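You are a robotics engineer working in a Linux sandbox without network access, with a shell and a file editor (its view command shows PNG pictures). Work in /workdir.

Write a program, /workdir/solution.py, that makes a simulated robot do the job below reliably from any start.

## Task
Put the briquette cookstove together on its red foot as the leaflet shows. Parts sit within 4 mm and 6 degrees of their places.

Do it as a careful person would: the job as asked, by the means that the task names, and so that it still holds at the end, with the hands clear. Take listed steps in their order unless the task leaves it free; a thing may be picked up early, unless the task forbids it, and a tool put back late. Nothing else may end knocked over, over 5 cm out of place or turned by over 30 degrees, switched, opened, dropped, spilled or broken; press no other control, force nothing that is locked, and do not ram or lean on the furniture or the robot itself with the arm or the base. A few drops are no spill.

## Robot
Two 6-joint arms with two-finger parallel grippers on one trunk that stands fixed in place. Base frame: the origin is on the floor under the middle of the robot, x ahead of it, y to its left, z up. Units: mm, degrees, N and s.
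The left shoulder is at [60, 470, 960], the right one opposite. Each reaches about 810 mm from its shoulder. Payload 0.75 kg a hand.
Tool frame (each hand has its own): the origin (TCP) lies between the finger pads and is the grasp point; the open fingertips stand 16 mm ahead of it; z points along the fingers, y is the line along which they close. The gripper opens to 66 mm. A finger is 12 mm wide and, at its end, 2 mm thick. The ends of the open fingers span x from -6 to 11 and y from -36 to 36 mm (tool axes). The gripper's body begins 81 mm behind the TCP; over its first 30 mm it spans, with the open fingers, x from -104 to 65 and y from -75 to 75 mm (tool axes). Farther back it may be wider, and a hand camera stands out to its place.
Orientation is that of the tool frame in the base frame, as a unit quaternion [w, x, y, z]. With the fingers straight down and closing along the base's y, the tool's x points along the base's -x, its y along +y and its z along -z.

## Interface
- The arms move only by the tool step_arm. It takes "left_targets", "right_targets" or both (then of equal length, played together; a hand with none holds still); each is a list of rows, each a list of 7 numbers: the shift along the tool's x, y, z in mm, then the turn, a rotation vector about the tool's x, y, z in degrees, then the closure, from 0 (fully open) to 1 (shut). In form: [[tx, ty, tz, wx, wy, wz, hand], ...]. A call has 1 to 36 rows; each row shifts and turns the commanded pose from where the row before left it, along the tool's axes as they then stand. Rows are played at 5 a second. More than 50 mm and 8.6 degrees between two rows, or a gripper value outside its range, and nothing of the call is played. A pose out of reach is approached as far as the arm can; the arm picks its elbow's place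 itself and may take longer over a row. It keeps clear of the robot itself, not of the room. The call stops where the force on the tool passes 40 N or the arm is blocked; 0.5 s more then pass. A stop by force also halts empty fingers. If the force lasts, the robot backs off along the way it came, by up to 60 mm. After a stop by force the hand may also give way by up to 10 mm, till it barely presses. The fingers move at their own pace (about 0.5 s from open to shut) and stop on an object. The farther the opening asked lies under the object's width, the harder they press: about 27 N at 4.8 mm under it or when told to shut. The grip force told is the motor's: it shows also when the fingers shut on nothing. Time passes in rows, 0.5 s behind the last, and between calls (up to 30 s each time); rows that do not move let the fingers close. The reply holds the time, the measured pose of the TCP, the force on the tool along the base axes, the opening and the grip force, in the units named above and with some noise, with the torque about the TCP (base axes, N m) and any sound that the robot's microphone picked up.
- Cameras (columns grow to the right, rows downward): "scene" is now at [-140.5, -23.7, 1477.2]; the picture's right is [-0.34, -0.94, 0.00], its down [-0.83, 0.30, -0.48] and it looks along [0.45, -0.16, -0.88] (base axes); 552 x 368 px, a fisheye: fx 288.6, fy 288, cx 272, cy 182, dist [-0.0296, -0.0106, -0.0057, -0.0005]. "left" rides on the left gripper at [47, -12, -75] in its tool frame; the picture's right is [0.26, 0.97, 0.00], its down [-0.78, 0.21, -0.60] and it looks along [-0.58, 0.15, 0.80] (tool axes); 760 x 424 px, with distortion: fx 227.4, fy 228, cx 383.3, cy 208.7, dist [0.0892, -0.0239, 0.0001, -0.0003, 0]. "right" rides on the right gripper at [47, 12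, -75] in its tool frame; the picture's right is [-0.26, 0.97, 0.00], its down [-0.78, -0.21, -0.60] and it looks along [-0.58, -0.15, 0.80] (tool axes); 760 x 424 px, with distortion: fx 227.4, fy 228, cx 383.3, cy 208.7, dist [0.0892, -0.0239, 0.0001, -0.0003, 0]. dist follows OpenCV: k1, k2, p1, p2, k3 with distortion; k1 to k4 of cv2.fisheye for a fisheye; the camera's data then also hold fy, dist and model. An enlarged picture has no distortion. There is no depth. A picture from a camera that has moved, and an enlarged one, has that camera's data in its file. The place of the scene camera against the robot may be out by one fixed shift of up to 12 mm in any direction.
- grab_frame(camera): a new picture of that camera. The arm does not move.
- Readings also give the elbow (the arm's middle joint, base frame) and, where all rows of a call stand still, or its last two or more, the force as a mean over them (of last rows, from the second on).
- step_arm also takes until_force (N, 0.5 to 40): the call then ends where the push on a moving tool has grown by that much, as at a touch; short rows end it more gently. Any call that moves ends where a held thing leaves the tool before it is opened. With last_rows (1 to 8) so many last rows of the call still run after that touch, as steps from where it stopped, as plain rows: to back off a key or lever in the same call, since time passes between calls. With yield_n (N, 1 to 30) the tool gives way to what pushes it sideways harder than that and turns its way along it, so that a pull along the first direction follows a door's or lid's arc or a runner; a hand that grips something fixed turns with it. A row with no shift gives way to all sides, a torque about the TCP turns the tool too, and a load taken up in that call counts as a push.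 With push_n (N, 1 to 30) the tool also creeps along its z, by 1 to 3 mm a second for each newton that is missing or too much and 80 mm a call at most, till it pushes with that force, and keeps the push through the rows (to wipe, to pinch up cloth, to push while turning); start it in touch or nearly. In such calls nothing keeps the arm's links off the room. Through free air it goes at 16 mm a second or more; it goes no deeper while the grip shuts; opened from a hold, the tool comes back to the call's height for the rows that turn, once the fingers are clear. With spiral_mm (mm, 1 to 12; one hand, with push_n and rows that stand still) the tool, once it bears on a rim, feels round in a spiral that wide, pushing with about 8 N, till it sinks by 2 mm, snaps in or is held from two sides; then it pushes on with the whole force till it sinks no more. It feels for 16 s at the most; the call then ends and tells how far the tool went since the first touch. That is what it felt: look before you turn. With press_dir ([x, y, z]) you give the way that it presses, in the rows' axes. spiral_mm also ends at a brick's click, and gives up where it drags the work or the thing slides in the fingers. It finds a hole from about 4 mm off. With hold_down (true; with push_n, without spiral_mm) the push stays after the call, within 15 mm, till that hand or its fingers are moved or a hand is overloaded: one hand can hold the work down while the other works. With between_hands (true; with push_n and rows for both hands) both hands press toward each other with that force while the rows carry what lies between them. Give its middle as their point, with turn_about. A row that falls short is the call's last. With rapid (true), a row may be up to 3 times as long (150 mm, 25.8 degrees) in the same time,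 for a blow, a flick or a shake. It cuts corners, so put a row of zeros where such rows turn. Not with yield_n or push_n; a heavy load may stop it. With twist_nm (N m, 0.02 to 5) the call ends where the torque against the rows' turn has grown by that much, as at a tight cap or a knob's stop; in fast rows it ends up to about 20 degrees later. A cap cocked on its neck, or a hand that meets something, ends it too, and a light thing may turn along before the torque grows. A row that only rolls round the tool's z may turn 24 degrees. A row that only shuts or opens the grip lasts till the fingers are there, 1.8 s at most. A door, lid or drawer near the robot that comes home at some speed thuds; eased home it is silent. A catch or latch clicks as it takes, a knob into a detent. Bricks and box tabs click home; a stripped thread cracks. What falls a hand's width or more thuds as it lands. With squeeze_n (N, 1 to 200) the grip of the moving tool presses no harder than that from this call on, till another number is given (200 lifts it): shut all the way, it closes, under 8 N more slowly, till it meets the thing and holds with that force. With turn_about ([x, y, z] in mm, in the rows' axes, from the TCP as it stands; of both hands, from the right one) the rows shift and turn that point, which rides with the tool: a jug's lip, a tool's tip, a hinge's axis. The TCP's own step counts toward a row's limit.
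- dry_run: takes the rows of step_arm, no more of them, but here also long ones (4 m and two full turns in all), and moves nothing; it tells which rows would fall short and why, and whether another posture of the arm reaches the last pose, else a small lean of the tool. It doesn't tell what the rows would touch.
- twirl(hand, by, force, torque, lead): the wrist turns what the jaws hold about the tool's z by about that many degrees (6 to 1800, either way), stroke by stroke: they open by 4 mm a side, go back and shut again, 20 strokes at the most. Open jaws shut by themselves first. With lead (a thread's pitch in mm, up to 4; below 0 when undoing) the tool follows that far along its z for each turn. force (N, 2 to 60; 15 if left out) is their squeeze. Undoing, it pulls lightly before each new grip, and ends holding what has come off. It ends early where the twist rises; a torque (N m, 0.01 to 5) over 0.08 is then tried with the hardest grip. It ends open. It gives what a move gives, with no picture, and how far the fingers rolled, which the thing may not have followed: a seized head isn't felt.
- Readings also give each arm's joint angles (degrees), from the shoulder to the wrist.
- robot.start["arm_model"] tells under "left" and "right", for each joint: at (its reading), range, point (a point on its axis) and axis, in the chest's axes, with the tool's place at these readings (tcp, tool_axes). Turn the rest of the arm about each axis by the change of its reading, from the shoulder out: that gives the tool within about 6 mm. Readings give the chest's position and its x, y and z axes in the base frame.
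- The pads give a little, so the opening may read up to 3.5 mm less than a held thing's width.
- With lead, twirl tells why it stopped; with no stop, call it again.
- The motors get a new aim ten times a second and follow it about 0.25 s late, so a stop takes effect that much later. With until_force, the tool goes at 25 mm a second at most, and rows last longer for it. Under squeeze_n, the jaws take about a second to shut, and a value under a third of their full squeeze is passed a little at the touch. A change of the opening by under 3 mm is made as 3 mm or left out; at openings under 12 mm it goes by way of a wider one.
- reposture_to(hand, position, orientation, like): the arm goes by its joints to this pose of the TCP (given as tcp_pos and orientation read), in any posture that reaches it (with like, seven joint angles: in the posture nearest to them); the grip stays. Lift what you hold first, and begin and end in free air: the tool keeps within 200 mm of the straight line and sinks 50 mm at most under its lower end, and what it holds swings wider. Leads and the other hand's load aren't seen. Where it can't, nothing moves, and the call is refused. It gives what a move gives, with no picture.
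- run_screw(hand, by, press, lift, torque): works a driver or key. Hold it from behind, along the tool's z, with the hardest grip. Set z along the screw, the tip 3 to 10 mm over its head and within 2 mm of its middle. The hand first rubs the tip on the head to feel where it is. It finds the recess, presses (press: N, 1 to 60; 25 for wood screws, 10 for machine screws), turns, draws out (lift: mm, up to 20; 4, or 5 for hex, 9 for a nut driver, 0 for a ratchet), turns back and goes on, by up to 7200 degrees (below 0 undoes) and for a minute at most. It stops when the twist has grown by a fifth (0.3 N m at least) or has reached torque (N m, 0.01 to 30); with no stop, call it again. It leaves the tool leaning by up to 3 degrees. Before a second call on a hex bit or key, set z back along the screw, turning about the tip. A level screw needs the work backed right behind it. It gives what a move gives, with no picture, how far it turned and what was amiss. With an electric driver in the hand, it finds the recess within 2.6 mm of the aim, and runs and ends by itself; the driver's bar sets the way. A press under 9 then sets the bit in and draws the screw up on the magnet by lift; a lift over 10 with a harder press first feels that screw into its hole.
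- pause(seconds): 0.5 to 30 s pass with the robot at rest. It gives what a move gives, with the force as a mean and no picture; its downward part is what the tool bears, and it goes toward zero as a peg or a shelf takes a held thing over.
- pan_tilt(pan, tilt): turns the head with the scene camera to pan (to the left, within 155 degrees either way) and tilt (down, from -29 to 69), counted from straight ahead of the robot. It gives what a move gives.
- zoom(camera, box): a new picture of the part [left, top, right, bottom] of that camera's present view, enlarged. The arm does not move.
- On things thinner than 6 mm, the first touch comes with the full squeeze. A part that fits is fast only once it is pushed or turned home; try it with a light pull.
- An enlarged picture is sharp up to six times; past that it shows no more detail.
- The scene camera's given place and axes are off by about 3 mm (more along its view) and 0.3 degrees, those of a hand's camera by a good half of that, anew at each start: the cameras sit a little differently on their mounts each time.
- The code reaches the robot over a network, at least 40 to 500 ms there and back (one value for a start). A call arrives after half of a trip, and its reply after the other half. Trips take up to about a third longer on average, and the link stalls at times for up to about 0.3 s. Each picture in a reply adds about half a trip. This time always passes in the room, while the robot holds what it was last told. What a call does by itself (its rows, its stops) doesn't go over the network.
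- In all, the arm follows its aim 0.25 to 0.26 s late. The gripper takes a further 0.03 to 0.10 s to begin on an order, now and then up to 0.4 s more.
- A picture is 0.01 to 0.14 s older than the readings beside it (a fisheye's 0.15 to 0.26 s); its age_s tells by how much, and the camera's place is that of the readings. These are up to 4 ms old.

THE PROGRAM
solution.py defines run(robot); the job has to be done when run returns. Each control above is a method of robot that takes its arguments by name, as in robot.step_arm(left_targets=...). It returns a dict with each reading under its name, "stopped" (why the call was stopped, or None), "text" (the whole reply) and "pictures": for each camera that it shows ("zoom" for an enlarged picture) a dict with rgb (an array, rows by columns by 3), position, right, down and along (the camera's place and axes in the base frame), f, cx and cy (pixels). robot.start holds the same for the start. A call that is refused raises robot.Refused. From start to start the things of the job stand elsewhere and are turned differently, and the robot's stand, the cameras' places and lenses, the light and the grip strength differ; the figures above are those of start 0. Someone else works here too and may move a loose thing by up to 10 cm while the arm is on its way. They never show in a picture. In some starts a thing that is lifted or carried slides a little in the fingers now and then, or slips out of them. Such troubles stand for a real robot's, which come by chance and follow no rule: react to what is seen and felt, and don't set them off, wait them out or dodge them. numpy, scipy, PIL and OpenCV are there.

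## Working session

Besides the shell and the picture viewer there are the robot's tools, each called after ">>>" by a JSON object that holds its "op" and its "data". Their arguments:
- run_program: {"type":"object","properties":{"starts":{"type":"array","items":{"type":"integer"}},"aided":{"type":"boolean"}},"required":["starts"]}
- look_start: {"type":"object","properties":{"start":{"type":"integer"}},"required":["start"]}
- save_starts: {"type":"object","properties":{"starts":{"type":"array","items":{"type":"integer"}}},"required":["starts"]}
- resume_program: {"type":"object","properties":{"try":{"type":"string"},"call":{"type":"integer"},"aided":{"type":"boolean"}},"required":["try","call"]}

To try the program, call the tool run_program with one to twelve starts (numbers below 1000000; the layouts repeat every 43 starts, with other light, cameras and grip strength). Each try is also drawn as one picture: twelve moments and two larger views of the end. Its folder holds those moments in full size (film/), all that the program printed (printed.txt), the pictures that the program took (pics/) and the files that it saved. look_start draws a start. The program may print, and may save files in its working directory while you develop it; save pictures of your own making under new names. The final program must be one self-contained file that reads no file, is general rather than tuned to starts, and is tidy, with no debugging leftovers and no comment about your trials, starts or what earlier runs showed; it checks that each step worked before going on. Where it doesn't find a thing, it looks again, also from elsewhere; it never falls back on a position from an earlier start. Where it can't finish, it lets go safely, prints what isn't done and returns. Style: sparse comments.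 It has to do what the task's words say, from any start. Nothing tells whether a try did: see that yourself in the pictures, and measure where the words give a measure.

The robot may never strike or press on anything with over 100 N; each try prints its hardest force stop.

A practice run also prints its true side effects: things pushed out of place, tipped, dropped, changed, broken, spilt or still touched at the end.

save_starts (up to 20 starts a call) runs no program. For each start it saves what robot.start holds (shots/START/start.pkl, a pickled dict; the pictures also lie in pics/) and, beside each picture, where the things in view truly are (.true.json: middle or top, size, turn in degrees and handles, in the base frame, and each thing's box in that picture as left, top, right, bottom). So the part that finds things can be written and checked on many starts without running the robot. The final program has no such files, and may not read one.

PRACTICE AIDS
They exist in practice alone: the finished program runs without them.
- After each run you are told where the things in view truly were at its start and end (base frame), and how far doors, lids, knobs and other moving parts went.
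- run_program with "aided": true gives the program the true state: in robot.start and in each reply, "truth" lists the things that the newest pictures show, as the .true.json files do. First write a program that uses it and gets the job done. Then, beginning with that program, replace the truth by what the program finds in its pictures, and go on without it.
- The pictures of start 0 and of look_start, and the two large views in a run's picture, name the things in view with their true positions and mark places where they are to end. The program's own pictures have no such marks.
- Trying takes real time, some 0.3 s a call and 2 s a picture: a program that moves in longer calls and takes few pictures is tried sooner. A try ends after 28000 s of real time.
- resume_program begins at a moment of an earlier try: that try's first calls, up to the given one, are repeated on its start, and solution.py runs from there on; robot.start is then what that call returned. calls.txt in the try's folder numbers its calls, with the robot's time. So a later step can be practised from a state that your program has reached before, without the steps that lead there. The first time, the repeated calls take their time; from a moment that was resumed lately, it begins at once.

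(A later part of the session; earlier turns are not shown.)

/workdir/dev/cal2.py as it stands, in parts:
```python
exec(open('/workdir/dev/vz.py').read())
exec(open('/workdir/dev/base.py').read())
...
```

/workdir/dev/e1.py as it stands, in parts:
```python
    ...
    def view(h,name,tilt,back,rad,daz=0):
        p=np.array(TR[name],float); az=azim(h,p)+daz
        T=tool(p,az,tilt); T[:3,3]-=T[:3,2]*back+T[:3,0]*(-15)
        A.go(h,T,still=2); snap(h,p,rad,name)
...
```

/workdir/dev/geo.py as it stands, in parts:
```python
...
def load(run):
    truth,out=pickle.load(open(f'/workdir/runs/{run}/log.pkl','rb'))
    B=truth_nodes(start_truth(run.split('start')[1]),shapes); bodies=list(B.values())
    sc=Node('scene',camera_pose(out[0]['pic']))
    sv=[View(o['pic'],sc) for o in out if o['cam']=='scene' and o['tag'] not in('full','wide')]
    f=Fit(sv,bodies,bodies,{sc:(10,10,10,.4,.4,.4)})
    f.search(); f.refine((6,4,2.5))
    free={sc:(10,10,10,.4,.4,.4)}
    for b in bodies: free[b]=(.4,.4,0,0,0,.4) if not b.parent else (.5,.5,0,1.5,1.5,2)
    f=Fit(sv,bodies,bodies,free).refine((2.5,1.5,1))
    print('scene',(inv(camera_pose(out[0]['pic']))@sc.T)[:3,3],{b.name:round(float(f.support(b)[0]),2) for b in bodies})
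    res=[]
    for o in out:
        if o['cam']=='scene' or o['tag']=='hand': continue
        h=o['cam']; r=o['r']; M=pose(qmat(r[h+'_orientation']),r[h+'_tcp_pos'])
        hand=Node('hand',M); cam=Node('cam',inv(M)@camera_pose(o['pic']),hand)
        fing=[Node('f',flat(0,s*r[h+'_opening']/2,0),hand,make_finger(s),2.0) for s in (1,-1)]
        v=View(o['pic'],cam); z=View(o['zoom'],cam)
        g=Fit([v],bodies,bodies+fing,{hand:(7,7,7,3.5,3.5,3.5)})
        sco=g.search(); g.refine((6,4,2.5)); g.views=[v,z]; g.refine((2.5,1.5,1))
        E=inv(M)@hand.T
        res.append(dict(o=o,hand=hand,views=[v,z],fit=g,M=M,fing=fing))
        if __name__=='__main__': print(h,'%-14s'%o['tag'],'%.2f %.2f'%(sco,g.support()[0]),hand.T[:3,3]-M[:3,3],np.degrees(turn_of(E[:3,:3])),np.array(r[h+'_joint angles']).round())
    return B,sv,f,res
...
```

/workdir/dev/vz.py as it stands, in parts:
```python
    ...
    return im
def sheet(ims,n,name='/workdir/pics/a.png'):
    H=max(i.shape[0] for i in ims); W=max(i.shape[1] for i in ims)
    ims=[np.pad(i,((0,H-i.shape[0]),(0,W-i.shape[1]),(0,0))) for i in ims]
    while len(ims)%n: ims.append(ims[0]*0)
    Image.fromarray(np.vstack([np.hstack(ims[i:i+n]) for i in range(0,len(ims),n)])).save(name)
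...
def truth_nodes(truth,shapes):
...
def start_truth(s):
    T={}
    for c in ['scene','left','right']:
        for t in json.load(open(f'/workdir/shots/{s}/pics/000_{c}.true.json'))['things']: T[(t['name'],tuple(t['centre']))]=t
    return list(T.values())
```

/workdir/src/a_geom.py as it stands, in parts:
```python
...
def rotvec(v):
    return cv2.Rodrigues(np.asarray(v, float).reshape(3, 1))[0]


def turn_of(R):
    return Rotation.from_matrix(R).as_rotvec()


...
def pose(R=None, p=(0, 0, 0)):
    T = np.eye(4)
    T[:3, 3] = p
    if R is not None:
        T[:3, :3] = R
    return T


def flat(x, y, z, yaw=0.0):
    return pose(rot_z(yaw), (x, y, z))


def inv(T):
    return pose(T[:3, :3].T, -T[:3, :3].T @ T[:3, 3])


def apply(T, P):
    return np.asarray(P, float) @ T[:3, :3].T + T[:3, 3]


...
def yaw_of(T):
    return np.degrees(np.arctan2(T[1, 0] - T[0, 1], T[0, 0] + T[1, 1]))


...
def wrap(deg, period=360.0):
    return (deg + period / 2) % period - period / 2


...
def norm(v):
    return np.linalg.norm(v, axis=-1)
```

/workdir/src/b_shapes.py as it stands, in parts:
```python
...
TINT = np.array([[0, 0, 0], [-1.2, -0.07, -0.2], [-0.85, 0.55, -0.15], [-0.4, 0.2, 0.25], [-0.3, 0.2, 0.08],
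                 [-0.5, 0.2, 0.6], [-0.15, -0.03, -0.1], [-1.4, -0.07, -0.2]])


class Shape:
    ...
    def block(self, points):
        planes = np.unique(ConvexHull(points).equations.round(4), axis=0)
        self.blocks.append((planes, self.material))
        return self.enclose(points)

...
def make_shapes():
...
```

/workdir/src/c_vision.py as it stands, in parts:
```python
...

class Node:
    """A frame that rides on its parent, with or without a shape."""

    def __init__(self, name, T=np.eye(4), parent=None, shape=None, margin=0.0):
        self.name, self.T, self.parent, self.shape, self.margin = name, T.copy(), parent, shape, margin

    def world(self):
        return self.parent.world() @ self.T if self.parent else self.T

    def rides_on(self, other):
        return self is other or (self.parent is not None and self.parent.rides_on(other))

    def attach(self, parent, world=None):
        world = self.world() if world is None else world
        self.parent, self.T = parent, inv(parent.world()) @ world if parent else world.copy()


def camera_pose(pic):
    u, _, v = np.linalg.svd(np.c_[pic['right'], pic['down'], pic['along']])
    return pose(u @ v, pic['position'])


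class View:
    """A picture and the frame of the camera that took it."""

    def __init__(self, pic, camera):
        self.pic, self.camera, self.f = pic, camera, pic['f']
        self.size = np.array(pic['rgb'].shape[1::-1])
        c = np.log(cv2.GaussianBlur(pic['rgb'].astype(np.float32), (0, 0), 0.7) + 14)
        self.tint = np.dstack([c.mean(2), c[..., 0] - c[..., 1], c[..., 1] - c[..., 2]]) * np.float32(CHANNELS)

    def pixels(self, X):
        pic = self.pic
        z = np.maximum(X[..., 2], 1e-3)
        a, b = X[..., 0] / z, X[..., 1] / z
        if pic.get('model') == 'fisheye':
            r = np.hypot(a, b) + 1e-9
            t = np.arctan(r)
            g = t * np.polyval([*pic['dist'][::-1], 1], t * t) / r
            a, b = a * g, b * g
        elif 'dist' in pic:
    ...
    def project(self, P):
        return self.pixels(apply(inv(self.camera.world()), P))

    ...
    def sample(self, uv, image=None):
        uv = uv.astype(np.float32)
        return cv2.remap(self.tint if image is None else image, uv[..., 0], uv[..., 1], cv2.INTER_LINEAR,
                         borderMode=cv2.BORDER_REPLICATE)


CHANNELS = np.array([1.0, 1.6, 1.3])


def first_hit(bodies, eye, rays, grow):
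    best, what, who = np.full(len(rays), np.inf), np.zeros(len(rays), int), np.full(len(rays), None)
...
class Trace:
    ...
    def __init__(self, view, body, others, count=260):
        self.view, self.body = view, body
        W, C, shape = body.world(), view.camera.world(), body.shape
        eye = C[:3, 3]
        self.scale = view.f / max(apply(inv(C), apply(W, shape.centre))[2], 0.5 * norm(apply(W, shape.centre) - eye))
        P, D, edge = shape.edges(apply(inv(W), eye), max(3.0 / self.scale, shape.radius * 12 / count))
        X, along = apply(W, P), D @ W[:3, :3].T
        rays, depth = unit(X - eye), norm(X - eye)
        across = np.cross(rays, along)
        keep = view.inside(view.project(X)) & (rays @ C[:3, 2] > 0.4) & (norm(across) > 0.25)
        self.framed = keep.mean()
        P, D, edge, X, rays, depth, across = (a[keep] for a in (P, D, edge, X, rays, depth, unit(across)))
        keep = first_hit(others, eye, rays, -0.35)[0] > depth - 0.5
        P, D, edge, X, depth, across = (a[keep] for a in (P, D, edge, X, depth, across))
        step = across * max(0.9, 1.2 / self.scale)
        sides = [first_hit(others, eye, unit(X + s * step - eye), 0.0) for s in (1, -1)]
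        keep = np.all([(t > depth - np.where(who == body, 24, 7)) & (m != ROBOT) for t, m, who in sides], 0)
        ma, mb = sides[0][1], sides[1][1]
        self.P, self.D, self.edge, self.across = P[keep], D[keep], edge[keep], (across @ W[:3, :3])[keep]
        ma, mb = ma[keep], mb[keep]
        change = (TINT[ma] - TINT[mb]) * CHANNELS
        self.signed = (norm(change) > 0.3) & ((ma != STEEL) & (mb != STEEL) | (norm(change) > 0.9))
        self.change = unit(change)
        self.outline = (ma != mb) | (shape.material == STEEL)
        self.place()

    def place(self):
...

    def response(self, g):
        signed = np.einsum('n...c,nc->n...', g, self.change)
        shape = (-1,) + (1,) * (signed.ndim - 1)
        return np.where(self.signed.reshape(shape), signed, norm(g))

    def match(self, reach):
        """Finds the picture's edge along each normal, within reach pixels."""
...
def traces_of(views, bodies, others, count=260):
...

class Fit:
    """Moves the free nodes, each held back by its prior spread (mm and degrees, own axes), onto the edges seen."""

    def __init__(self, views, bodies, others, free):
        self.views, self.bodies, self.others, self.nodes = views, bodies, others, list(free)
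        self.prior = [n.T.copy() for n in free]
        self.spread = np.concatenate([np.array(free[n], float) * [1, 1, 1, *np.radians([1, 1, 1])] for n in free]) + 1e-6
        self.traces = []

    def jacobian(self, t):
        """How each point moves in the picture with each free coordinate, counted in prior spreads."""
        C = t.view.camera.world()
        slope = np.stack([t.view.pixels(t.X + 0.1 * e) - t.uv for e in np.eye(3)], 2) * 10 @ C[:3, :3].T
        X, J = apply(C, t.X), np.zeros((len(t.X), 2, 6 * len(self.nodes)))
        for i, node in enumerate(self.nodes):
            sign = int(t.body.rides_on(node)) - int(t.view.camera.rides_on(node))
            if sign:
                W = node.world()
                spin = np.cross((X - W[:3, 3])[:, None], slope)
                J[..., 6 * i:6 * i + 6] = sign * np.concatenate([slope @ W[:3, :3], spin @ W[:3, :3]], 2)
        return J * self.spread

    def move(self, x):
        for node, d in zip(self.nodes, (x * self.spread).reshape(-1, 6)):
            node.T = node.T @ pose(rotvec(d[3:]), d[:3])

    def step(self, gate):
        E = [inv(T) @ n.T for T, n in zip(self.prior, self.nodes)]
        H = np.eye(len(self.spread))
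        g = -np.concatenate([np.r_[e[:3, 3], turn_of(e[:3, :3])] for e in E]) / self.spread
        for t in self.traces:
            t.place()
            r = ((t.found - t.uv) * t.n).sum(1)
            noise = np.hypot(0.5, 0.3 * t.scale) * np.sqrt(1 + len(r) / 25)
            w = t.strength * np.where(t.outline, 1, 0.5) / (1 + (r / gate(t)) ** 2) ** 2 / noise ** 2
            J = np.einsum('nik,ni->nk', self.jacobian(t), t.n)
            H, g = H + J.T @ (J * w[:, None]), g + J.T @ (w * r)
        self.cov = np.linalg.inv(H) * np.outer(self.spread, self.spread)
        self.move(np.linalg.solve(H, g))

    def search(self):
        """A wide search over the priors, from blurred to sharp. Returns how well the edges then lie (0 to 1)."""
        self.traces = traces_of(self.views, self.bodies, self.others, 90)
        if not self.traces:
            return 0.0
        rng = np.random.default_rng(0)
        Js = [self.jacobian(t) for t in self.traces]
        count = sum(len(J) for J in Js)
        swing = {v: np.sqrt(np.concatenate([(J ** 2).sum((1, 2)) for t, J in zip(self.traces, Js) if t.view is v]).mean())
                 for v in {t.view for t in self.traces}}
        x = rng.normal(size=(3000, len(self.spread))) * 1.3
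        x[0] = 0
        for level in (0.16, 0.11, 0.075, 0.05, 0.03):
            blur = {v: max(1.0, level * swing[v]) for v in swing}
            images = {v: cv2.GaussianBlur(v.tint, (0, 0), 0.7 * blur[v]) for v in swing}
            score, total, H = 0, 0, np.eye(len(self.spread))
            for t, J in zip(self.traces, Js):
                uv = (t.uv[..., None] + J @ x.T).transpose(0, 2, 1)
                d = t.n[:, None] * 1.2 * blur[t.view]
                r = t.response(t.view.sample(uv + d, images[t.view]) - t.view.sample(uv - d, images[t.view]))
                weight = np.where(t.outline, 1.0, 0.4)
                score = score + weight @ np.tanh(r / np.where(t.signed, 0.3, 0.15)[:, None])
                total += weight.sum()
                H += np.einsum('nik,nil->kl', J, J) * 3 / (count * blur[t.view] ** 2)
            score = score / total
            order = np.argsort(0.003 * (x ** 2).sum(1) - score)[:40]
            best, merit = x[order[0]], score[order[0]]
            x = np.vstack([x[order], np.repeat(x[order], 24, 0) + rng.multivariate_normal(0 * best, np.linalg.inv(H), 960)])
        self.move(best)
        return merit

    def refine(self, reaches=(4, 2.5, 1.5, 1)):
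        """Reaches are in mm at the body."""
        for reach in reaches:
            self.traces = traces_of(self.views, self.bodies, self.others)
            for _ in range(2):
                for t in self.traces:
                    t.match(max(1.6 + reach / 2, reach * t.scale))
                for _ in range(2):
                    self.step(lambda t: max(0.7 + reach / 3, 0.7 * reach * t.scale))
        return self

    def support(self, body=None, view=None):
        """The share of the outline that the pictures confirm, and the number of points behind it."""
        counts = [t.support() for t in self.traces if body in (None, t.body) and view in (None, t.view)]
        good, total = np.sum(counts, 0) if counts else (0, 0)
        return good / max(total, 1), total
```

```bash
cd /workdir && cat > dev/fr.py <<'E'
exec(open('/workdir/dev/vz.py').read())
import matplotlib; matplotlib.use('Agg'); import matplotlib.pyplot as plt
fig,ax=plt.subplots(2,6,figsize=(20,9))
for k,run in enumerate(('009_start0','009_start5')):
    full,wide,log=pickle.load(open(f'runs/{run}/log.pkl','rb'))
    L=[l for l in log if l[0] in('start','step','pause')]
    qc=np.array([l[1] for l in L]); qm=np.array([l[2] for l in L])
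    for j in range(6): ax[k,j].plot(qc[:,j]-qc[0,j],qm[:,j]-qc[0,j],'.-'); ax[k,j].grid(); ax[k,j].axline((0,0),slope=1,c='k',lw=.5)
    for tag in('dither','oneway'):
        E=np.array([l[2]-l[1] for l in log if l[0]==tag]); print(tag,E.mean(0),E.std(0))
    print(np.diff([l[4] for l in log])[[3,4,50,55,-1]])
plt.tight_layout(); plt.savefig('pics/a.png',dpi=80)
E
python dev/fr.py
```

```text
Traceback (most recent call last):
  File "/workdir/dev/fr.py", line 2, in <module>
    import matplotlib; matplotlib.use('Agg'); import matplotlib.pyplot as plt
    ^^^^^^^^^^^^^^^^^
ModuleNotFoundError: No module named 'matplotlib'
```

```bash
cd /workdir && cat > dev/fr.py <<'E'
exec(open('/workdir/dev/vz.py').read())
for k,run in enumerate(('009_start0','009_start5')):
    full,wide,log=pickle.load(open(f'runs/{run}/log.pkl','rb'))
    L=[l for l in log if l[0] in('start','step','pause')]
    qc=np.array([l[1] for l in L]); qm=np.array([l[2] for l in L])
    if k==0:
        for i in range(1,len(L)): print(L[i][0][0],(qm[i]-qm[i-1]).round(2),(qm[i]-qc[i]).round(2))
    for tag in('dither','oneway'):
        E=np.array([l[2]-l[1] for l in log if l[0]==tag]); print(tag,E.mean(0),E.std(0))
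    print(np.diff([l[4] for l in log])[[3,4,50,55,-1]])
E
python dev/fr.py
```

```text
s [ 0.    0.28 -0.01 -0.38  0.22  0.8 ] [-0.15 -0.36 -0.25  0.16 -0.21 -0.03]
s [ 0.17  0.25  0.13 -0.09  0.03  0.32] [-0.09 -0.41 -0.32 -0.08 -0.33  0.14]
s [0.02 0.28 0.1  0.1  0.49 0.06] [-0.17 -0.43 -0.42 -0.12  0.    0.06]
s [0.15 0.41 0.21 0.44 0.12 0.06] [-0.11 -0.32 -0.41  0.16 -0.02 -0.04]
s [ 0.1   0.28  0.06 -0.02  0.31  0.21] [-0.12 -0.34 -0.54 -0.01  0.14  0.03]
s [ 0.15  0.25  0.28  0.31  0.01 -0.14] [-0.07 -0.38 -0.46  0.16 -0.   -0.26]
s [0.04 0.36 0.14 0.09 0.34 0.14] [-0.13 -0.32 -0.52  0.09  0.19 -0.27]
s [ 0.17  0.33  0.24 -0.03  0.36  0.23] [-0.06 -0.29 -0.48 -0.09  0.4  -0.19]
s [ 0.08  0.11  0.45  0.45 -0.26 -0.08] [-0.08 -0.48 -0.23  0.21 -0.01 -0.42]
s [ 0.07  0.32  0.17  0.13 -0.02  0.2 ] [-0.11 -0.47 -0.26  0.19 -0.17 -0.37]
s [0.18 0.4  0.14 0.05 0.18 0.46] [-0.03 -0.36 -0.32  0.09 -0.14 -0.07]
s [ 0.01  0.47  0.03  0.35  0.54 -0.04] [-0.12 -0.2  -0.49  0.29  0.25 -0.26]
s [ 0.15  0.24 -0.   -0.1   0.02  0.31] [-0.07 -0.25 -0.69  0.04  0.12 -0.1 ]
s [0.07 0.32 0.06 0.11 0.17 0.1 ] [-0.11 -0.23 -0.83 -0.    0.14 -0.15]
p [-0.03  0.03  0.17  0.26  0.03 -0.24] [-0.14 -0.2  -0.66  0.26  0.16 -0.39]
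p [-0.01  0.09  0.03  0.09  0.04 -0.06] [-0.16 -0.11 -0.64  0.35  0.2  -0.45]
s [ 0.04  0.05 -0.06 -0.29  0.18  0.16] [-0.02  0.24 -0.5   0.2   0.53 -0.15]
s [ 0.01 -0.03  0.1  -0.09 -0.24  0.12] [ 0.09  0.51 -0.2   0.26  0.44  0.12]
s [ 0.03 -0.01  0.   -0.46 -0.03  0.03] [ 0.22  0.8   0.   -0.05  0.56  0.31]
s [-0.13 -0.02  0.02  0.04 -0.42 -0.37] [0.19 1.08 0.22 0.14 0.29 0.09]
s [-0.1   0.04 -0.22 -0.06  0.14 -0.22] [0.19 1.42 0.2  0.24 0.58 0.02]
s [-0.04 -0.03  0.04  0.02 -0.26 -0.06] [0.25 1.7  0.44 0.41 0.47 0.12]
s [-0.03 -0.03 -0.23 -0.45 -0.05  0.03] [0.32 1.96 0.41 0.1  0.57 0.3 ]
s [-0.19 -0.06 -0.15  0.15 -0.3  -0.49] [ 0.23  2.2   0.46  0.41  0.42 -0.04]
s [-0.07 -0.33 -0.26 -0.34 -0.2   0.08] [0.26 2.17 0.4  0.22 0.37 0.19]
s [-0.14 -0.08 -0.58  0.01 -0.02 -0.2 ] [0.22 2.39 0.02 0.38 0.5  0.15]
s [-0.1  -0.54 -0.07 -0.21 -0.54 -0.13] [0.22 2.16 0.15 0.33 0.11 0.17]
s [ 0.   -0.35 -0.12 -0.46  0.15  0.07] [0.33 2.1  0.23 0.01 0.42 0.38]
s [-0.21 -0.29 -0.21  0.11 -0.19 -0.43] [0.21 2.11 0.22 0.27 0.37 0.1 ]
s [-0.07 -0.14 -0.24 -0.14 -0.09 -0.1 ] [0.24 2.28 0.18 0.28 0.44 0.15]
s [-0.02 -0.49 -0.21 -0.27 -0.36 -0.13] [0.31 2.09 0.17 0.16 0.23 0.18]
s [-0.24 -0.39 -0.09  0.16 -0.22 -0.49] [ 0.17  2.    0.28  0.47  0.16 -0.16]
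s [-0.01 -0.05 -0.23 -0.44 -0.04  0.04] [0.27 2.24 0.25 0.18 0.28 0.02]
s [-0.26 -0.32 -0.2   0.16  0.1  -0.46] [ 0.11  2.22  0.25  0.49  0.53 -0.28]
p [-0.07 -0.09 -0.25  0.12 -0.03 -0.09] [ 0.04  2.13  0.01  0.61  0.5  -0.37]
p [-0.05 -0.1  -0.09  0.02 -0.09 -0.  ] [-0.01  2.03 -0.08  0.62  0.41 -0.37]
s [ 0.04 -0.   -0.06 -0.16  0.28  0.08] [-0.07  1.73 -0.34  0.31  0.54 -0.44]
s [ 0.1   0.02 -0.03 -0.28  0.02  0.79] [-0.07  1.45 -0.57 -0.11  0.41  0.2 ]
s [ 0.03 -0.05  0.3   0.63 -0.   -0.07] [-0.14  1.1  -0.47  0.36  0.26 -0.02]
s [ 0.03 -0.07  0.22  0.03  0.04  0.06] [-0.21  0.73 -0.46  0.24  0.15 -0.1 ]
s [ 0.15 -0.01  0.19 -0.    0.38  0.26] [-0.16  0.42 -0.47  0.09  0.38  0.01]
s [ 0.11  0.    0.06  0.22  0.04 -0.02] [-0.15  0.13 -0.61  0.16  0.26 -0.16]
s [ 0.06 -0.    0.09  0.1   0.14  0.21] [-0.19 -0.17 -0.72  0.11  0.25 -0.1 ]
s [ 0.07  0.3   0.09  0.23  0.24 -0.01] [-0.22 -0.17 -0.82  0.2   0.33 -0.27]
s [ 0.19  0.34  0.46 -0.08  0.41  0.34] [-0.13 -0.13 -0.56 -0.03  0.59 -0.08]
s [ 0.07  0.1   0.11  0.27 -0.22  0.07] [-0.16 -0.33 -0.65  0.09  0.22 -0.16]
s [0.17 0.37 0.26 0.15 0.27 0.23] [-0.09 -0.26 -0.59  0.09  0.34 -0.07]
s [-0.01  0.12  0.48  0.4  -0.18 -0.04] [-0.21 -0.44 -0.31  0.34  0.01 -0.27]
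s [0.17 0.39 0.04 0.05 0.4  0.19] [-0.14 -0.35 -0.47  0.24  0.26 -0.23]
s [0.17 0.25 0.33 0.02 0.   0.3 ] [-0.07 -0.4  -0.34  0.11  0.11 -0.08]
p [ 0.11  0.05  0.16 -0.28 -0.16  0.27] [ 0.04 -0.35 -0.19 -0.17 -0.05  0.19]
p [ 0.01 -0.01  0.16  0.08 -0.   -0.04] [ 0.04 -0.36 -0.03 -0.09 -0.05  0.15]
dither [ 0.04  0.79 -0.12  0.37  0.09 -0.23] [0.06 0.15 0.12 0.17 0.14 0.28]
oneway [ 0.21  2.15  0.29  0.31  0.29 -0.01] [0.05 0.13 0.14 0.15 0.17 0.21]
[1.  1.  2.8 4.2 1.8]
dither [ 0.04  0.8  -0.13 -0.22  0.25 -0.09] [0.08 0.15 0.42 0.08 0.19 0.14]
oneway [ 0.19  1.87  0.28 -0.07  0.33  0.02] [0.14 0.3  0.51 0.22 0.36 0.24]
[0.9 1.  2.8 4.2 2. ]
```

```bash
cd /workdir && cp -r src src_old && cat start0/pics/000_left.json; echo; cat runs/009_start0/pics/00[56]*.json; echo; python - <<'E'
import pickle
s=pickle.load(open('shots/0/start.pkl','rb'))
print({k:v for k,v in s.items() if k not in('pictures','text','arm_model')})
print({k:v for k,v in s['pictures']['left'].items() if k!='rgb'})
E
python - <<'E'
s=open('/workdir/src/c_vision.py').read()
a=s.index('class Node:'); b=s.index('def camera_pose')
s=s[:a]+'''class Node:
    """A frame that rides on its parent, with or without a shape."""

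    def __init__(self, name, T=np.eye(4), parent=None, shape=None, margin=0.0):
        self.name, self.T, self.parent, self.shape, self.margin = name, T.copy(), parent, shape, margin
        self.at = None

    def world(self):
        return self.parent.world() @ self.T if self.parent else self.T

    def rides_on(self, other):
        return self is other or (self.parent is not None and self.parent.rides_on(other))

    def nudge(self, d):
        self.T = self.T @ screw(d)


class Belief:
    """The joint covariance of all that is estimated. A frame counts six: mm and degrees about its own axes."""

    def __init__(self):
        self.cov, self.items = np.zeros((0, 0)), []

    def add(self, item, spread):
        item.at = slice(len(self.cov), len(self.cov) + len(spread))
        self.cov = np.pad(self.cov, (0, len(spread)))
        self.items.append(item)
        self.loosen(item, spread)
        return item

    def loosen(self, item, spread):
        self.cov[item.at, item.at] += np.diag(np.square(spread))

    def reset(self, node, T, parent, spread):
        node.T, node.parent = T.copy(), parent
        self.cov[node.at] = self.cov[:, node.at] = 0
        self.loosen(node, spread)

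    def twist(self, node, frame):
        """How the node moves with each estimated quantity, told in the given frame."""
        G = np.zeros((6, len(self.cov)))
        while node:
            if node.at:
                G[:, node.at] += adjoint(inv(frame) @ node.world())
            node = node.parent
        return G

    def between(self, node, other, frame=None):
        frame = node.world() if frame is None else frame
        return self.twist(node, frame) - self.twist(other, frame)

    def spread(self, node, other):
        G = self.between(node, other)
        return np.sqrt(np.maximum(np.diag(G @ self.cov @ G.T), 0))

    def replace(self, node, G):
        self.cov[node.at] = G @ self.cov
        self.cov[:, node.at] = self.cov @ G.T

    def attach(self, node, parent):
        self.replace(node, self.between(node, parent))
        node.T, node.parent = inv(parent.world()) @ node.world() if parent else node.world(), parent

    def nudge(self, x):
        for item in self.items:
            item.nudge(x[item.at])


'''+s[b:]
a=s.index('class Fit:')
s=s[:a]+'''class Fit:
    """Moves what is believed, as far as its covariance allows, until the bodies' edges lie on those in the views."""

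    def __init__(self, belief, views, bodies, others):
        self.belief, self.views, self.bodies, self.others = belief, views, bodies, others
        size, axes = np.linalg.eigh(belief.cov)
        self.root = axes[:, size > 1e-8] * np.sqrt(size[size > 1e-8])
        self.before = [dict(vars(item)) for item in belief.items]
        self.x = np.zeros(self.root.shape[1])
        self.H = np.eye(len(self.x))
        self.traces = []

    def undo(self):
        for item, state in zip(self.belief.items, self.before):
            vars(item).update(state)

    def keep(self):
        self.belief.cov = self.root @ np.linalg.solve(self.H, self.root.T)
        return self

    def move(self, dx):
        self.x = self.x + dx
        self.belief.nudge(self.root @ dx)

    def trace(self, count):
        self.traces = traces_of(self.views, self.bodies, self.others, count)
        for t in self.traces:
            t.G = self.belief.between(t.body, t.view.camera) @ self.root

    def step(self, reach):
        H, g = np.eye(len(self.x)), -self.x
        for t in self.traces:
            t.place()
            r = ((t.found - t.uv) * t.n).sum(1)
            gate = max(0.7 + reach / 3, 0.7 * reach * t.scale)
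            noise = np.hypot(0.5, 0.25 * t.scale) * np.sqrt(1 + len(r) / 40)
            w = t.strength * np.where(t.outline, 1, 0.5) / (1 + (r / gate) ** 2) ** 2 / noise ** 2
            J = np.einsum('nik,ni->nk', t.jacobian(), t.n)
            known = J.T @ (J * w[:, None])
            damp = t.G.T @ np.linalg.inv(np.eye(6) + known * 0.12 ** 2)
            H, g = H + damp @ known @ t.G, g + damp @ J.T @ (w * r)
        self.H = H
        self.move(np.linalg.solve(H, g))

    def search(self, tries=2500):
        """A wide search over what is believed possible, from blurred to sharp."""
        self.trace(90)
        if not self.traces:
            return self
        rng = np.random.default_rng(0)
        Js = [t.jacobian() @ t.G for t in self.traces]
        count = sum(len(J) for J in Js)
        size, axes = np.linalg.eigh(sum(np.einsum('nik,nil->kl', J, J) for J in Js) / count)
        axes = axes[:, size > min(0.5, 0.1 * size.max())]
        Js = [J @ axes for J in Js]
        swing = {v: np.sqrt(np.concatenate([(J ** 2).sum((1, 2)) for t, J in zip(self.traces, Js) if t.view is v]).mean())
                 for v in {t.view for t in self.traces}}
        x = rng.normal(size=(tries, axes.shape[1])) * 1.3
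        x[0] = 0
        for level in (0.16, 0.11, 0.075, 0.05, 0.03):
            score, H = 0, np.eye(x.shape[1])
            for t, J in zip(self.traces, Js):
                blur = max(1, round(level * swing[t.view]))
                score = score + t.agreement((t.uv[..., None] + J @ x.T).transpose(0, 2, 1), blur) / count
                H += np.einsum('nik,nil->kl', J, J) * 3 / (count * blur ** 2)
            best = x[np.argsort(0.003 * (x ** 2).sum(1) - score)[:tries // 60]]
            x = np.repeat(best, 24, 0)
            x = np.vstack([best, x + rng.multivariate_normal(0 * x[0], np.linalg.inv(H), len(x))])
        self.move(axes @ x[0])
        return self

    def refine(self, reaches=(4, 2.5, 1.5, 1)):
        """Reaches are in mm at the body."""
        for reach in reaches:
            self.trace(260)
            for _ in range(2):
                for t in self.traces:
                    t.match(max(1.6 + reach / 2, reach * t.scale))
                self.step(reach)
                self.step(reach)
        return self

    def support(self, body=None, view=None):
        """The share of the outline that the pictures confirm, and the number of points behind it."""
        counts = [t.support() for t in self.traces if body in (None, t.body) and view in (None, t.view)]
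        good, total = np.sum(counts, 0) if counts else (0, 0)
        return good / max(total, 1), total
'''
s=s.replace('''    def response(self, g):''','''    def jacobian(self):
        """How each point moves in the picture as the body shifts and turns."""
        R = self.view.camera.world()[:3, :3].T @ self.body.world()[:3, :3]
        slope = np.stack([self.view.pixels(self.X + 0.1 * e) - self.uv for e in R.T], 2) * 10
        return np.concatenate([slope, np.radians(np.cross(self.P[:, None], slope))], 2)

    def agreement(self, uv, blur):
        """For each of several placings of the points, how much of an edge the blurred picture has there."""
        d, image = self.n[:, None] * 1.2 * blur, self.view.blurred(blur)
        r = self.response(self.view.sample(uv + d, image) - self.view.sample(uv - d, image))
        return np.where(self.outline, 1.0, 0.4) @ np.tanh(r / np.where(self.signed, 0.3, 0.15)[:, None])

    def response(self, g):''')
s=s.replace('''np.float32(CHANNELS)
''','''np.float32(CHANNELS)
        self.blurs = {}

    def blurred(self, blur):
        if blur not in self.blurs:
            self.blurs[blur] = cv2.GaussianBlur(self.tint, (0, 0), 0.7 * blur)
        return self.blurs[blur]
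''')
s=s.replace('''CHANNELS = np.array([1.0, 1.6, 1.3])


''','').replace("        self.framed = keep.mean()\n","")
open('/workdir/src/c_vision.py','w').write(s)
s=open('/workdir/src/b_shapes.py').read()
s=s.replace('''[-1.4, -0.07, -0.2]])
''','''[-1.4, -0.07, -0.2]])
CHANNELS = np.array([1.0, 1.6, 1.3])
''')
open('/workdir/src/b_shapes.py','w').write(s)
s=open('/workdir/src/a_geom.py').read()
s=s.replace('''def apply(T, P):''','''def screw(d):
    return pose(rotvec(np.radians(d[3:])), d[:3])


def unscrew(T):
    return np.r_[T[:3, 3], np.degrees(turn_of(T[:3, :3]))]


def adjoint(T):
    R = T[:3, :3]
    return np.block([[R, np.radians(np.cross(T[:3, 3], R.T).T)], [np.zeros((3, 3)), R]])


def apply(T, P):''')
open('/workdir/src/a_geom.py','w').write(s)
E
cat > dev/rect.py <<'E'
exec(open('/workdir/dev/vz.py').read())
ims=[]
for run in ('009_start0','009_start5'):
    full,wide,log=pickle.load(open(f'runs/{run}/log.pkl','rb'))
    ims+=[full['rgb']]+[w['rgb'] for w in wide]
sheet(ims,4)
E
python dev/rect.py
```

```text
{"position": [302.4, 215.8, 1127.6], "right": [-0.2553, 0.9668, 0.0084], "down": [0.78, 0.2009, 0.5926], "along": [0.5712, 0.1578, -0.8055], "f": 227.4, "cx": 383.3, "cy": 208.7, "fy": 228.0, "dist": [0.0892, -0.0239, 0.0001, -0.0003, 0], "model": "radial", "age_s": 0.099}
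{"position": [-120.1, -0.1, 1496.0], "right": [-0.0012, -1.0, 0.0], "down": [-0.7426, 0.0009, -0.6698], "along": [0.6698, -0.0008, -0.7426], "f": 288.6, "cx": 272.0, "cy": 182.0, "fy": 288.0, "dist": [-0.0296, -0.0106, -0.0057, -0.0005], "model": "fisheye", "age_s": 0.165}{"position": [-120.1, -0.1, 1496.0], "right": [-0.0012, -1.0, 0.0], "down": [-0.7426, 0.0009, -0.6698], "along": [0.6698, -0.0008, -0.7426], "f": 635.0, "cx": 591.6, "cy": 233.8, "age_s": 0.163}
{'stopped': None, 'clock': 0.0, 'left_tcp_pos': [350.1, 229.2, 1052.8], 'left_orientation': [-0.003, 0.0, 1.0, 0.003], 'left_wrist_force': [-0.1, -1.0, 0.0], 'left_moment': [-0.02, 0.0, -0.02], 'left_opening': 66.0, 'left_gripper_force': 0.0, 'left_joint angles': [39.7, 3.7, 0.0, 86.8, 0.0, 90.0, 39.6], 'left_elbow': [120.9, 420.0, 1255.0], 'right_tcp_pos': [278.4, -80.8, 1062.3], 'right_orientation': [-0.004, -0.001, 1.0, -0.005], 'right_wrist_force': [1.1, -0.6, 0.1], 'right_moment': [-0.02, 0.02, -0.01], 'right_opening': 66.0, 'right_gripper_force': 0.0, 'right_joint angles': [60.7, 18.3, 0.0, 64.8, 0.1, 97.7, 60.6], 'right_elbow': [133.9, -337.9, 1226.0], 'chest position': [0.0, 0.1, 960.0], 'chest axes': [[1.0, 0.0, 0.0], [0.0, 1.0, 0.0], [0.0, 0.0, 1.0]], 'head pan, tilt': [-19.7, 61.5]}
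{'position': array([ 302.4,  215.8, 1127.6]), 'right': array([-0.2553,  0.9668,  0.0084]), 'down': array([0.78  , 0.2009, 0.5926]), 'along': array([ 0.5712,  0.1578, -0.8055]), 'f': 227.4, 'cx': 383.3, 'cy': 208.7, 'fy': 228.0, 'dist': array([ 0.0892, -0.0239,  0.0001, -0.0003,  0.    ]), 'model': 'radial', 'age_s': 0.099}
```

View /workdir/pics/a.png

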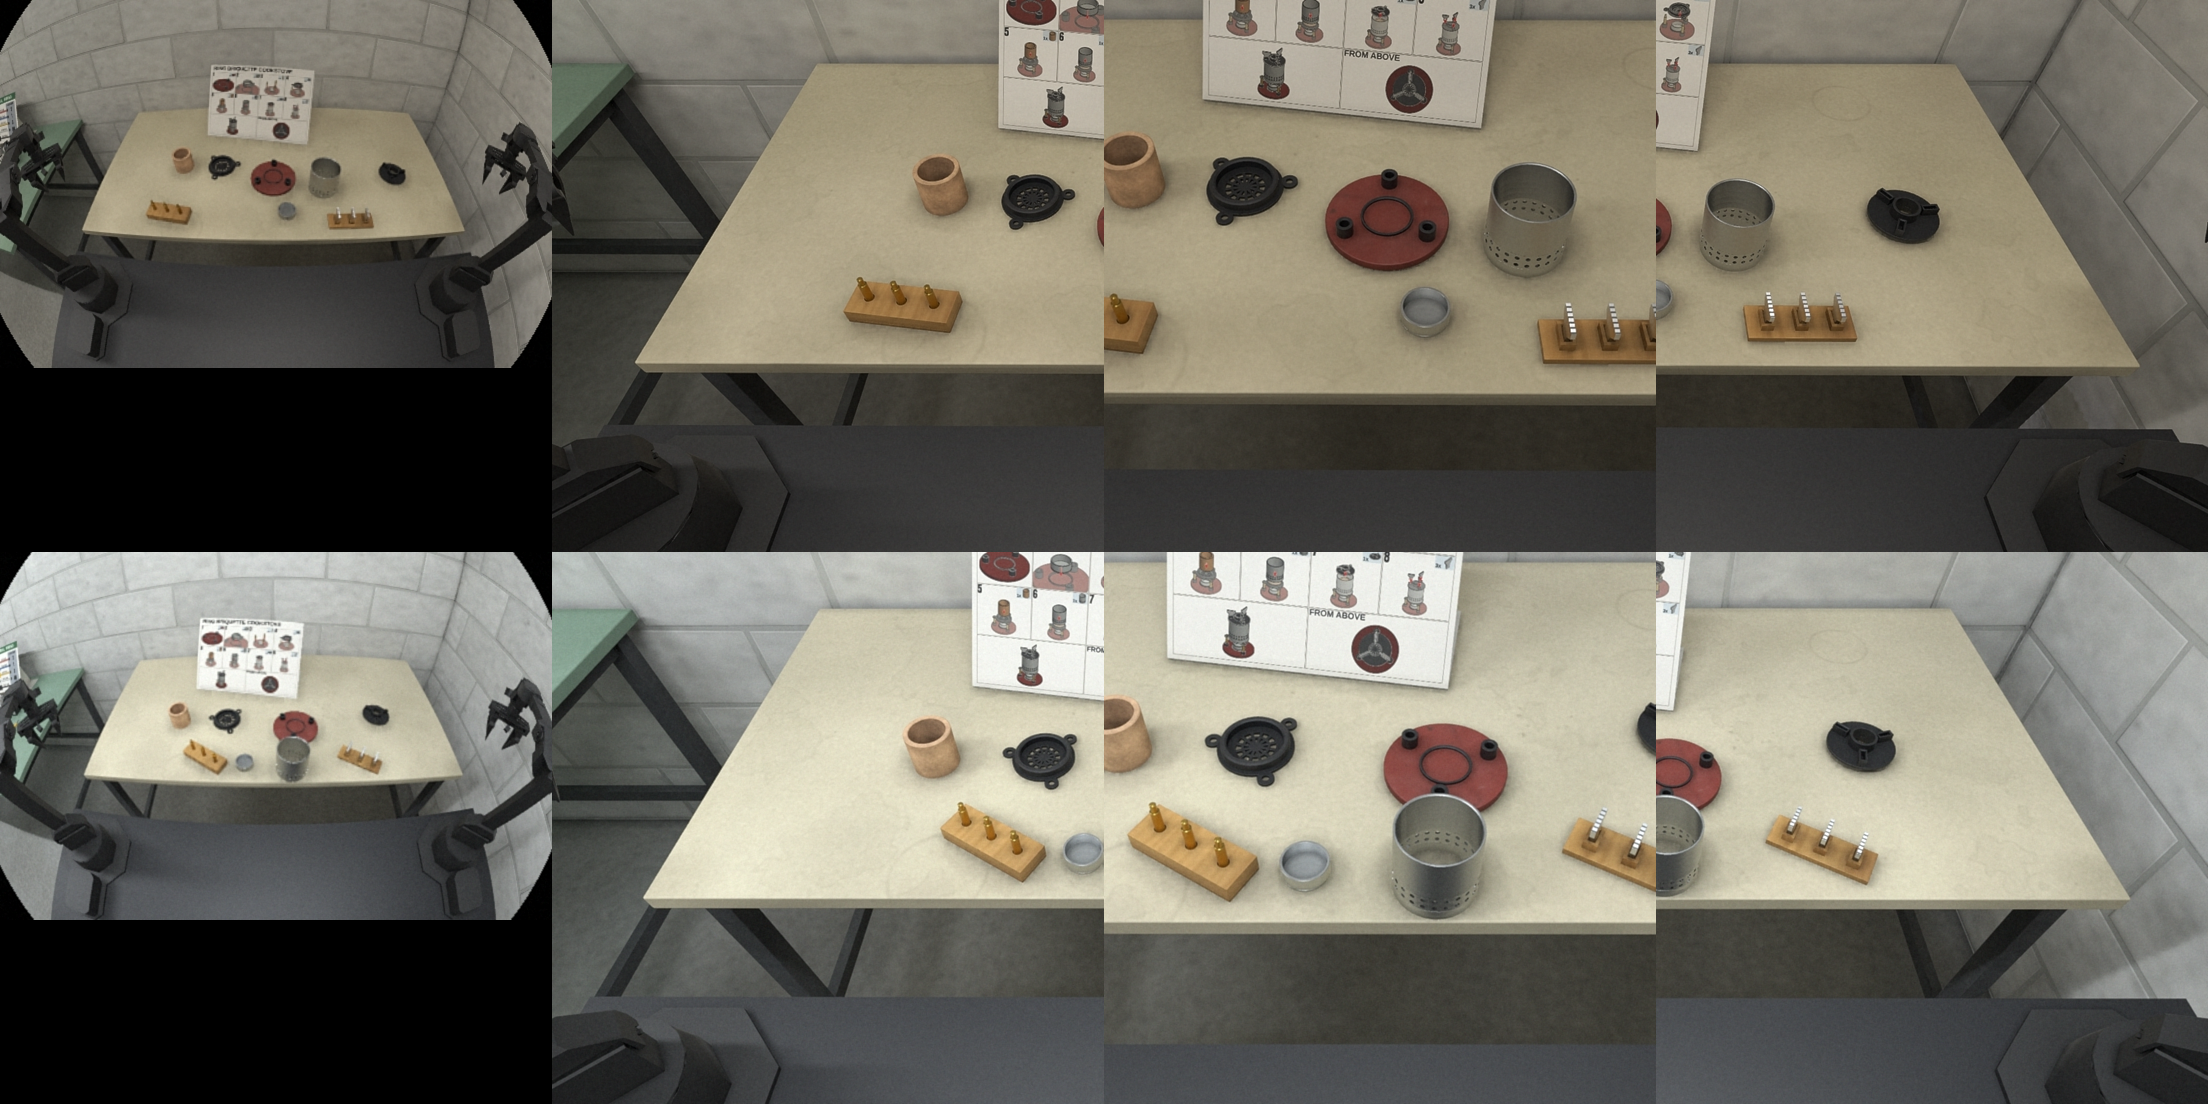

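```bash
cd /workdir && cat > src/d_plan.py <<'E'


# ---------------------------------------------------------------- finding things on the table

class TableMap:
    """The scene camera's picture laid flat on the table, as differences from the bare table's colour."""
    CELL = 4.0

    def __init__(self, view):
        self.view = view
        self.xy = np.stack(np.meshgrid(np.arange(160, 860, self.CELL), np.arange(-760, 760, self.CELL), indexing='ij'), -1)
        x, y = self.xy.transpose(2, 0, 1)
        tint = self.layer(0)
        middle = (x > 380) & (x < 720) & (np.abs(y) < 560)
        terms = np.stack([(x / 500) ** i * (y / 500) ** j for i in range(3) for j in range(3 - i)], -1)
        self.bare = np.median(tint[middle], 0)
        for limit in (0.25, 0.15, 0.1):
            clean = middle & (norm(tint - self.bare) < limit)
            self.bare = terms @ np.linalg.lstsq(terms[clean], tint[clean], rcond=None)[0]
        on_table = (norm(tint - self.bare) < 0.25)[:, np.abs(y[0]) < 450].mean(1) > 0.5
        self.edge = x[on_table.argmax(), 0] + 8

    def layer(self, height):
        return self.view.sample(self.view.project(np.dstack([self.xy, np.full(self.xy.shape[:2], TABLE + height)])))

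    def spots(self, material, radius, height, count):
        """The likeliest places of a thing of that colour and size."""
        change = (self.layer(height) - self.bare).astype(np.float32)
        change[self.xy[..., 0] < self.edge] = 0
        differs = np.minimum(norm(change) / 0.3, 1)
        n = int(radius / self.CELL) + 6
        r = np.hypot(*np.mgrid[-n:n + 1, -n:n + 1]) * self.CELL
        disc, around = r <= radius, (r > radius + 8) & (r < radius + 22)
        colour = cv2.filter2D(change, -1, disc / disc.sum())
        score = cv2.filter2D(differs, -1, disc / disc.sum() - 0.6 * around / around.sum())
        wanted = TINT[material] * CHANNELS
        score -= 0.3 * norm(colour - wanted) / norm(wanted).clip(0.7)
        found = []
        for _ in range(count):
            spot = self.xy[np.unravel_index(score.argmax(), score.shape)]
            score[norm(self.xy - spot) < max(radius, 30)] = -np.inf
            found.append(spot)
        return found
E
cat > dev/sv.py <<'E'
exec(open('/workdir/dev/vz.py').read())
shapes=make_shapes()
BLOB=dict(foot=(78,12,120),ring=(54,14,120),grate=(52,10,120),block=(42,20,180),holder=(42,12,180),liner=(42,36,0),jacket=(56,50,0),cup=(30,11,0))
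def data(run):
    L=pickle.load(open(f'runs/{run}/log.pkl','rb'))
    if len(L)==3: return L[0],L[1]
    return L[1][0]['pic'],[o['pic'] for o in L[1] if o['tag']=='wide']
if __name__=='__main__':
  for run in ('009_start0','009_start5','008_start4','008_start8','008_start12'):
    full,wide=data(run); B=truth_nodes(start_truth(run.split('start')[1]),shapes)
    cam=Node('scene',camera_pose(full)); t0=time.time(); M=TableMap(View(full,cam)); print(run,M.edge)
    for n,(r,h,_) in BLOB.items():
        print('  ',n,[int(norm(s-B[n].T[:2,3])) for s in M.spots(shapes[n].material,r,h,5)],end='')
    print(time.time()-t0)
E
python dev/sv.py
```

```text
009_start0 336.0
   foot [14, 466, 769, 776, 205]   ring [640, 15, 260, 1198, 1182]   grate [15, 653, 393, 589, 538]   block [40, 49, 561, 629, 293]   holder [638, 553, 34, 36, 690]   liner [50, 604, 664, 22, 238]   jacket [65, 21, 545, 490, 351]   cup [17, 258, 674, 159, 712]0.2263796329498291
009_start5 364.0
   foot [2, 848, 329, 698, 150]   ring [566, 5, 1154, 409, 1133]   grate [6, 576, 604, 321, 566]   block [32, 543, 49, 261, 482]   holder [549, 41, 477, 34, 700]   liner [29, 696, 33, 272, 624]   jacket [651, 273, 7, 420, 377]   cup [6, 813, 425, 342, 389]0.21459531784057617
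008_start4 320.0
   foot [12, 273, 432, 851, 320]   ring [15, 580, 1125, 477, 257]   grate [9, 559, 594, 458, 182]   block [31, 50, 662, 598, 231]   holder [620, 700, 16, 48, 426]   liner [23, 416, 209, 25, 290]   jacket [49, 385, 546, 414, 209]   cup [12, 292, 108, 362, 812]0.2098538875579834
008_start8 272.0
   foot [3, 283, 836, 206, 305]   ring [6, 558, 257, 1097, 229]   grate [566, 2, 551, 419, 526]   block [38, 43, 328, 457, 525]   holder [533, 458, 766, 35, 35]   liner [36, 20, 326, 246, 682]   jacket [642, 31, 641, 357, 588]   cup [6, 793, 813, 782, 441]0.208296537399292
008_start12 316.0
   foot [5, 420, 370, 747, 241]   ring [645, 7, 214, 1140, 570]   grate [4, 657, 498, 531, 163]   block [45, 36, 544, 612, 200]   holder [535, 619, 36, 37, 379]   liner [337, 405, 13, 147, 231]   jacket [44, 452, 416, 55, 605]   cup [7, 306, 224, 324, 326]0.2030773162841797
```

```bash
cd /workdir && cat > dev/sv2.py <<'E'
__name__='x'
exec(open('/workdir/dev/sv.py').read())
for run in ('009_start0','009_start5','008_start4','008_start8','008_start12'):
    full,wide=data(run); B=truth_nodes(start_truth(run.split('start')[1]),shapes)
    bel=Belief(); cam=bel.add(Node('scene',camera_pose(full)),(0,)*6); t0=time.time(); M=TableMap(View(full,cam)); views=[View(w,cam) for w in wide]
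    print(run)
    for n,(r,h,per) in BLOB.items():
        b=bel.add(Node(n,shape=shapes[n]),(0,)*6); out=[]
        group=[b]
        if n in('block','holder'): group+=[Node('k',flat(0,48*k,6 if n=='block' else 10),b,shapes['pillar' if n=='block' else 'rest']) for k in(-1,0,1)]
        for s in M.spots(shapes[n].material,r,h,5):
            v=min(views,key=lambda v:norm(v.project(np.r_[s,TABLE])-v.size/2)); res=[]
            for yaw in range(0,per or 1,30):
                bel.reset(b,flat(*s,TABLE,yaw),None,(22,22,0,0,0,10 if per else 0))
                f=Fit(bel,[v],group,group).search(1200).refine((5,2.5,1.5)); res.append((*f.support(),norm((b.T-B[n].T)[:2,3]),wrap(yaw_of(b.T)-yaw_of(B[n].T),per) if per else 0))
            res.sort(reverse=True); out.append('%.2f/%d(%d,%d)'%res[0]+(' [%.2f]'%min(r[0] for r in res) if res[0][2]<25 and per else ''))
        print('  %-7s'%n,'  '.join(out))
    print(time.time()-t0)
E
OMP_NUM_THREADS=1 python dev/sv2.py
```

```text
009_start0
  foot    0.83/318(16,0) [0.58]  0.18/248(448,6)  0.10/259(773,-21)  0.03/255(769,4)  0.10/316(201,-37)
  ring    0.43/117(635,57)  0.89/97(11,14) [0.73]  0.39/117(254,22)  0.19/109(1197,26)  0.29/103(1192,-28)
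  grate   1.00/122(17,0) [0.48]  0.46/100(655,13)  0.47/121(397,47)  0.23/102(580,33)  0.41/88(551,-53)
  block   0.99/183(17,0) [0.20]  0.98/183(17,0) [0.20]  0.46/189(594,6)  0.44/189(594,6)  0.21/170(246,13)
  holder  0.27/198(598,-5)  0.30/205(592,0)  0.94/212(13,0) [0.24]  0.94/212(13,0) [0.27]  0.33/198(667,-69)
  liner   0.95/81(18,0)  0.23/98(598,0)  0.27/98(663,0)  0.95/81(18,0)  0.36/98(244,0)
  jacket  0.72/261(13,0)  0.71/261(13,0)  0.17/238(507,0)  0.20/208(476,0)  0.29/262(329,0)
  cup     0.73/139(14,0)  0.47/115(252,0)  0.23/120(618,0)  0.45/115(193,0)  0.19/95(713,0)
7.042512655258179
009_start5
  foot    0.77/310(7,0) [0.57]  0.15/260(856,10)  0.20/239(315,-35)  0.08/232(717,49)  0.13/326(120,50)
  ring    0.49/119(560,-49)  0.84/95(7,0) [0.65]  0.24/107(1147,-10)  0.47/139(414,8)  0.28/103(1143,-42)
  grate   1.00/119(6,0) [0.48]  0.45/92(577,-15)  0.21/102(603,-5)  0.38/157(284,-22)  0.42/85(575,30)
  block   0.98/185(7,0) [0.20]  0.22/179(508,-8)  0.99/219(7,0) [0.19]  0.18/171(242,-50)  0.22/179(508,-8)
  holder  0.31/196(521,-17)  0.95/206(7,0) [0.27]  0.27/230(521,-17)  0.95/206(7,0) [0.22]  0.22/192(667,-43)
  liner   0.88/82(5,0)  0.26/96(625,0)  0.88/82(5,0)  0.25/118(231,0)  0.26/96(625,0)
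  jacket  0.22/236(602,0)  0.31/262(234,0)  0.77/284(7,0)  0.19/213(389,0)  0.38/208(331,0)
  cup     0.68/139(7,0)  0.22/116(754,0)  0.41/112(428,0)  0.42/110(362,0)  0.47/94(368,0)
6.724440574645996
008_start4
  foot    0.82/322(11,0) [0.57]  0.16/278(303,-2)  0.14/325(433,-54)  0.10/286(866,37)  0.16/315(337,-43)
  ring    0.84/111(16,-52) [0.77]  0.53/120(573,-20)  0.18/120(1125,-58)  0.21/141(488,40)  0.49/101(266,15)
  grate   1.00/127(8,0) [0.42]  0.38/114(561,-14)  0.24/119(572,19)  0.58/89(465,15)  0.16/167(179,25)
  block   0.99/198(8,0) [0.17]  0.99/198(8,0) [0.25]  0.40/199(627,-26)  0.41/199(627,-26)  0.14/224(217,50)
  holder  0.53/226(659,24)  0.54/225(659,25)  0.93/219(13,0) [0.26]  0.93/219(13,0) [0.27]  0.18/229(408,-60)
  liner   0.97/120(10,0)  0.18/108(399,0)  0.29/107(208,0)  0.97/120(10,0)  0.23/111(277,0)
  jacket  0.62/208(10,0)  0.14/284(420,0)  0.00/26(546,0)  0.36/266(421,0)  0.38/238(232,0)
  cup     0.72/120(10,0)  0.43/122(296,0)  0.43/103(111,0)  0.35/123(366,0)  0.32/95(791,0)
6.921411037445068
008_start8
  foot    0.92/331(4,0) [0.70]  0.16/286(280,32)  0.14/136(853,-8)  0.12/301(232,-50)  0.21/320(295,0)
  ring    0.78/114(6,0) [0.71]  0.47/129(554,-54)  0.46/112(263,-3)  0.20/84(1094,39)  0.48/126(227,-45)
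  grate   0.30/124(564,-34)  1.00/148(2,0) [0.48]  0.29/82(542,-10)  0.50/120(425,-18)  0.32/103(545,36)
  block   0.99/213(1,0) [0.22]  0.99/217(1,0) [0.17]  0.20/187(313,-34)  0.32/207(488,13)  0.33/207(487,13)
  holder  0.32/232(496,-1)  0.30/246(493,-5)  0.23/196(722,-66)  0.87/238(6,0) [0.24]  0.87/238(6,0) [0.19]
  liner   0.98/94(2,0)  0.98/94(2,0)  0.18/134(263,0)  0.27/115(271,0)  0.23/115(680,0)
  jacket  0.00/0(642,0)  0.67/252(5,0)  0.27/186(631,0)  0.36/283(363,0)  0.11/226(528,0)
  cup     0.59/124(5,0)  0.24/93(807,0)  0.00/0(813,0)  0.20/98(782,0)  0.42/125(425,0)
7.042575120925903
008_start12
  foot    0.84/318(7,0) [0.59]  0.13/271(395,-22)  0.12/324(361,-21)  0.11/291(723,-25)  0.11/266(255,-2)
  ring    0.45/130(638,27)  0.85/104(9,-52) [0.71]  0.46/98(218,3)  0.18/113(1135,7)  0.22/144(576,-47)
  grate   1.00/148(7,0) [0.46]  0.34/104(662,-20)  0.22/125(484,-19)  0.58/90(535,4)  0.16/164(167,30)
  block   1.00/199(6,0) [0.21]  1.00/201(6,0) [0.21]  0.37/191(573,19)  0.38/191(573,19)  0.16/218(177,-57)
  holder  0.33/224(578,-19)  0.31/235(577,-4)  0.96/208(9,0) [0.21]  0.96/208(9,0) [0.23]  0.21/229(399,-67)
  liner   0.11/102(345,0)  0.19/102(392,0)  0.93/127(7,0)  0.26/105(214,0)  0.25/105(214,0)
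  jacket  0.70/213(8,0)  0.31/279(458,0)  0.16/283(440,0)  0.69/213(8,0)  0.17/259(597,0)
  cup     0.73/142(8,0)  0.33/97(412,0)  0.40/120(238,0)  0.52/120(286,0)  0.37/105(297,0)
7.299085378646851
```

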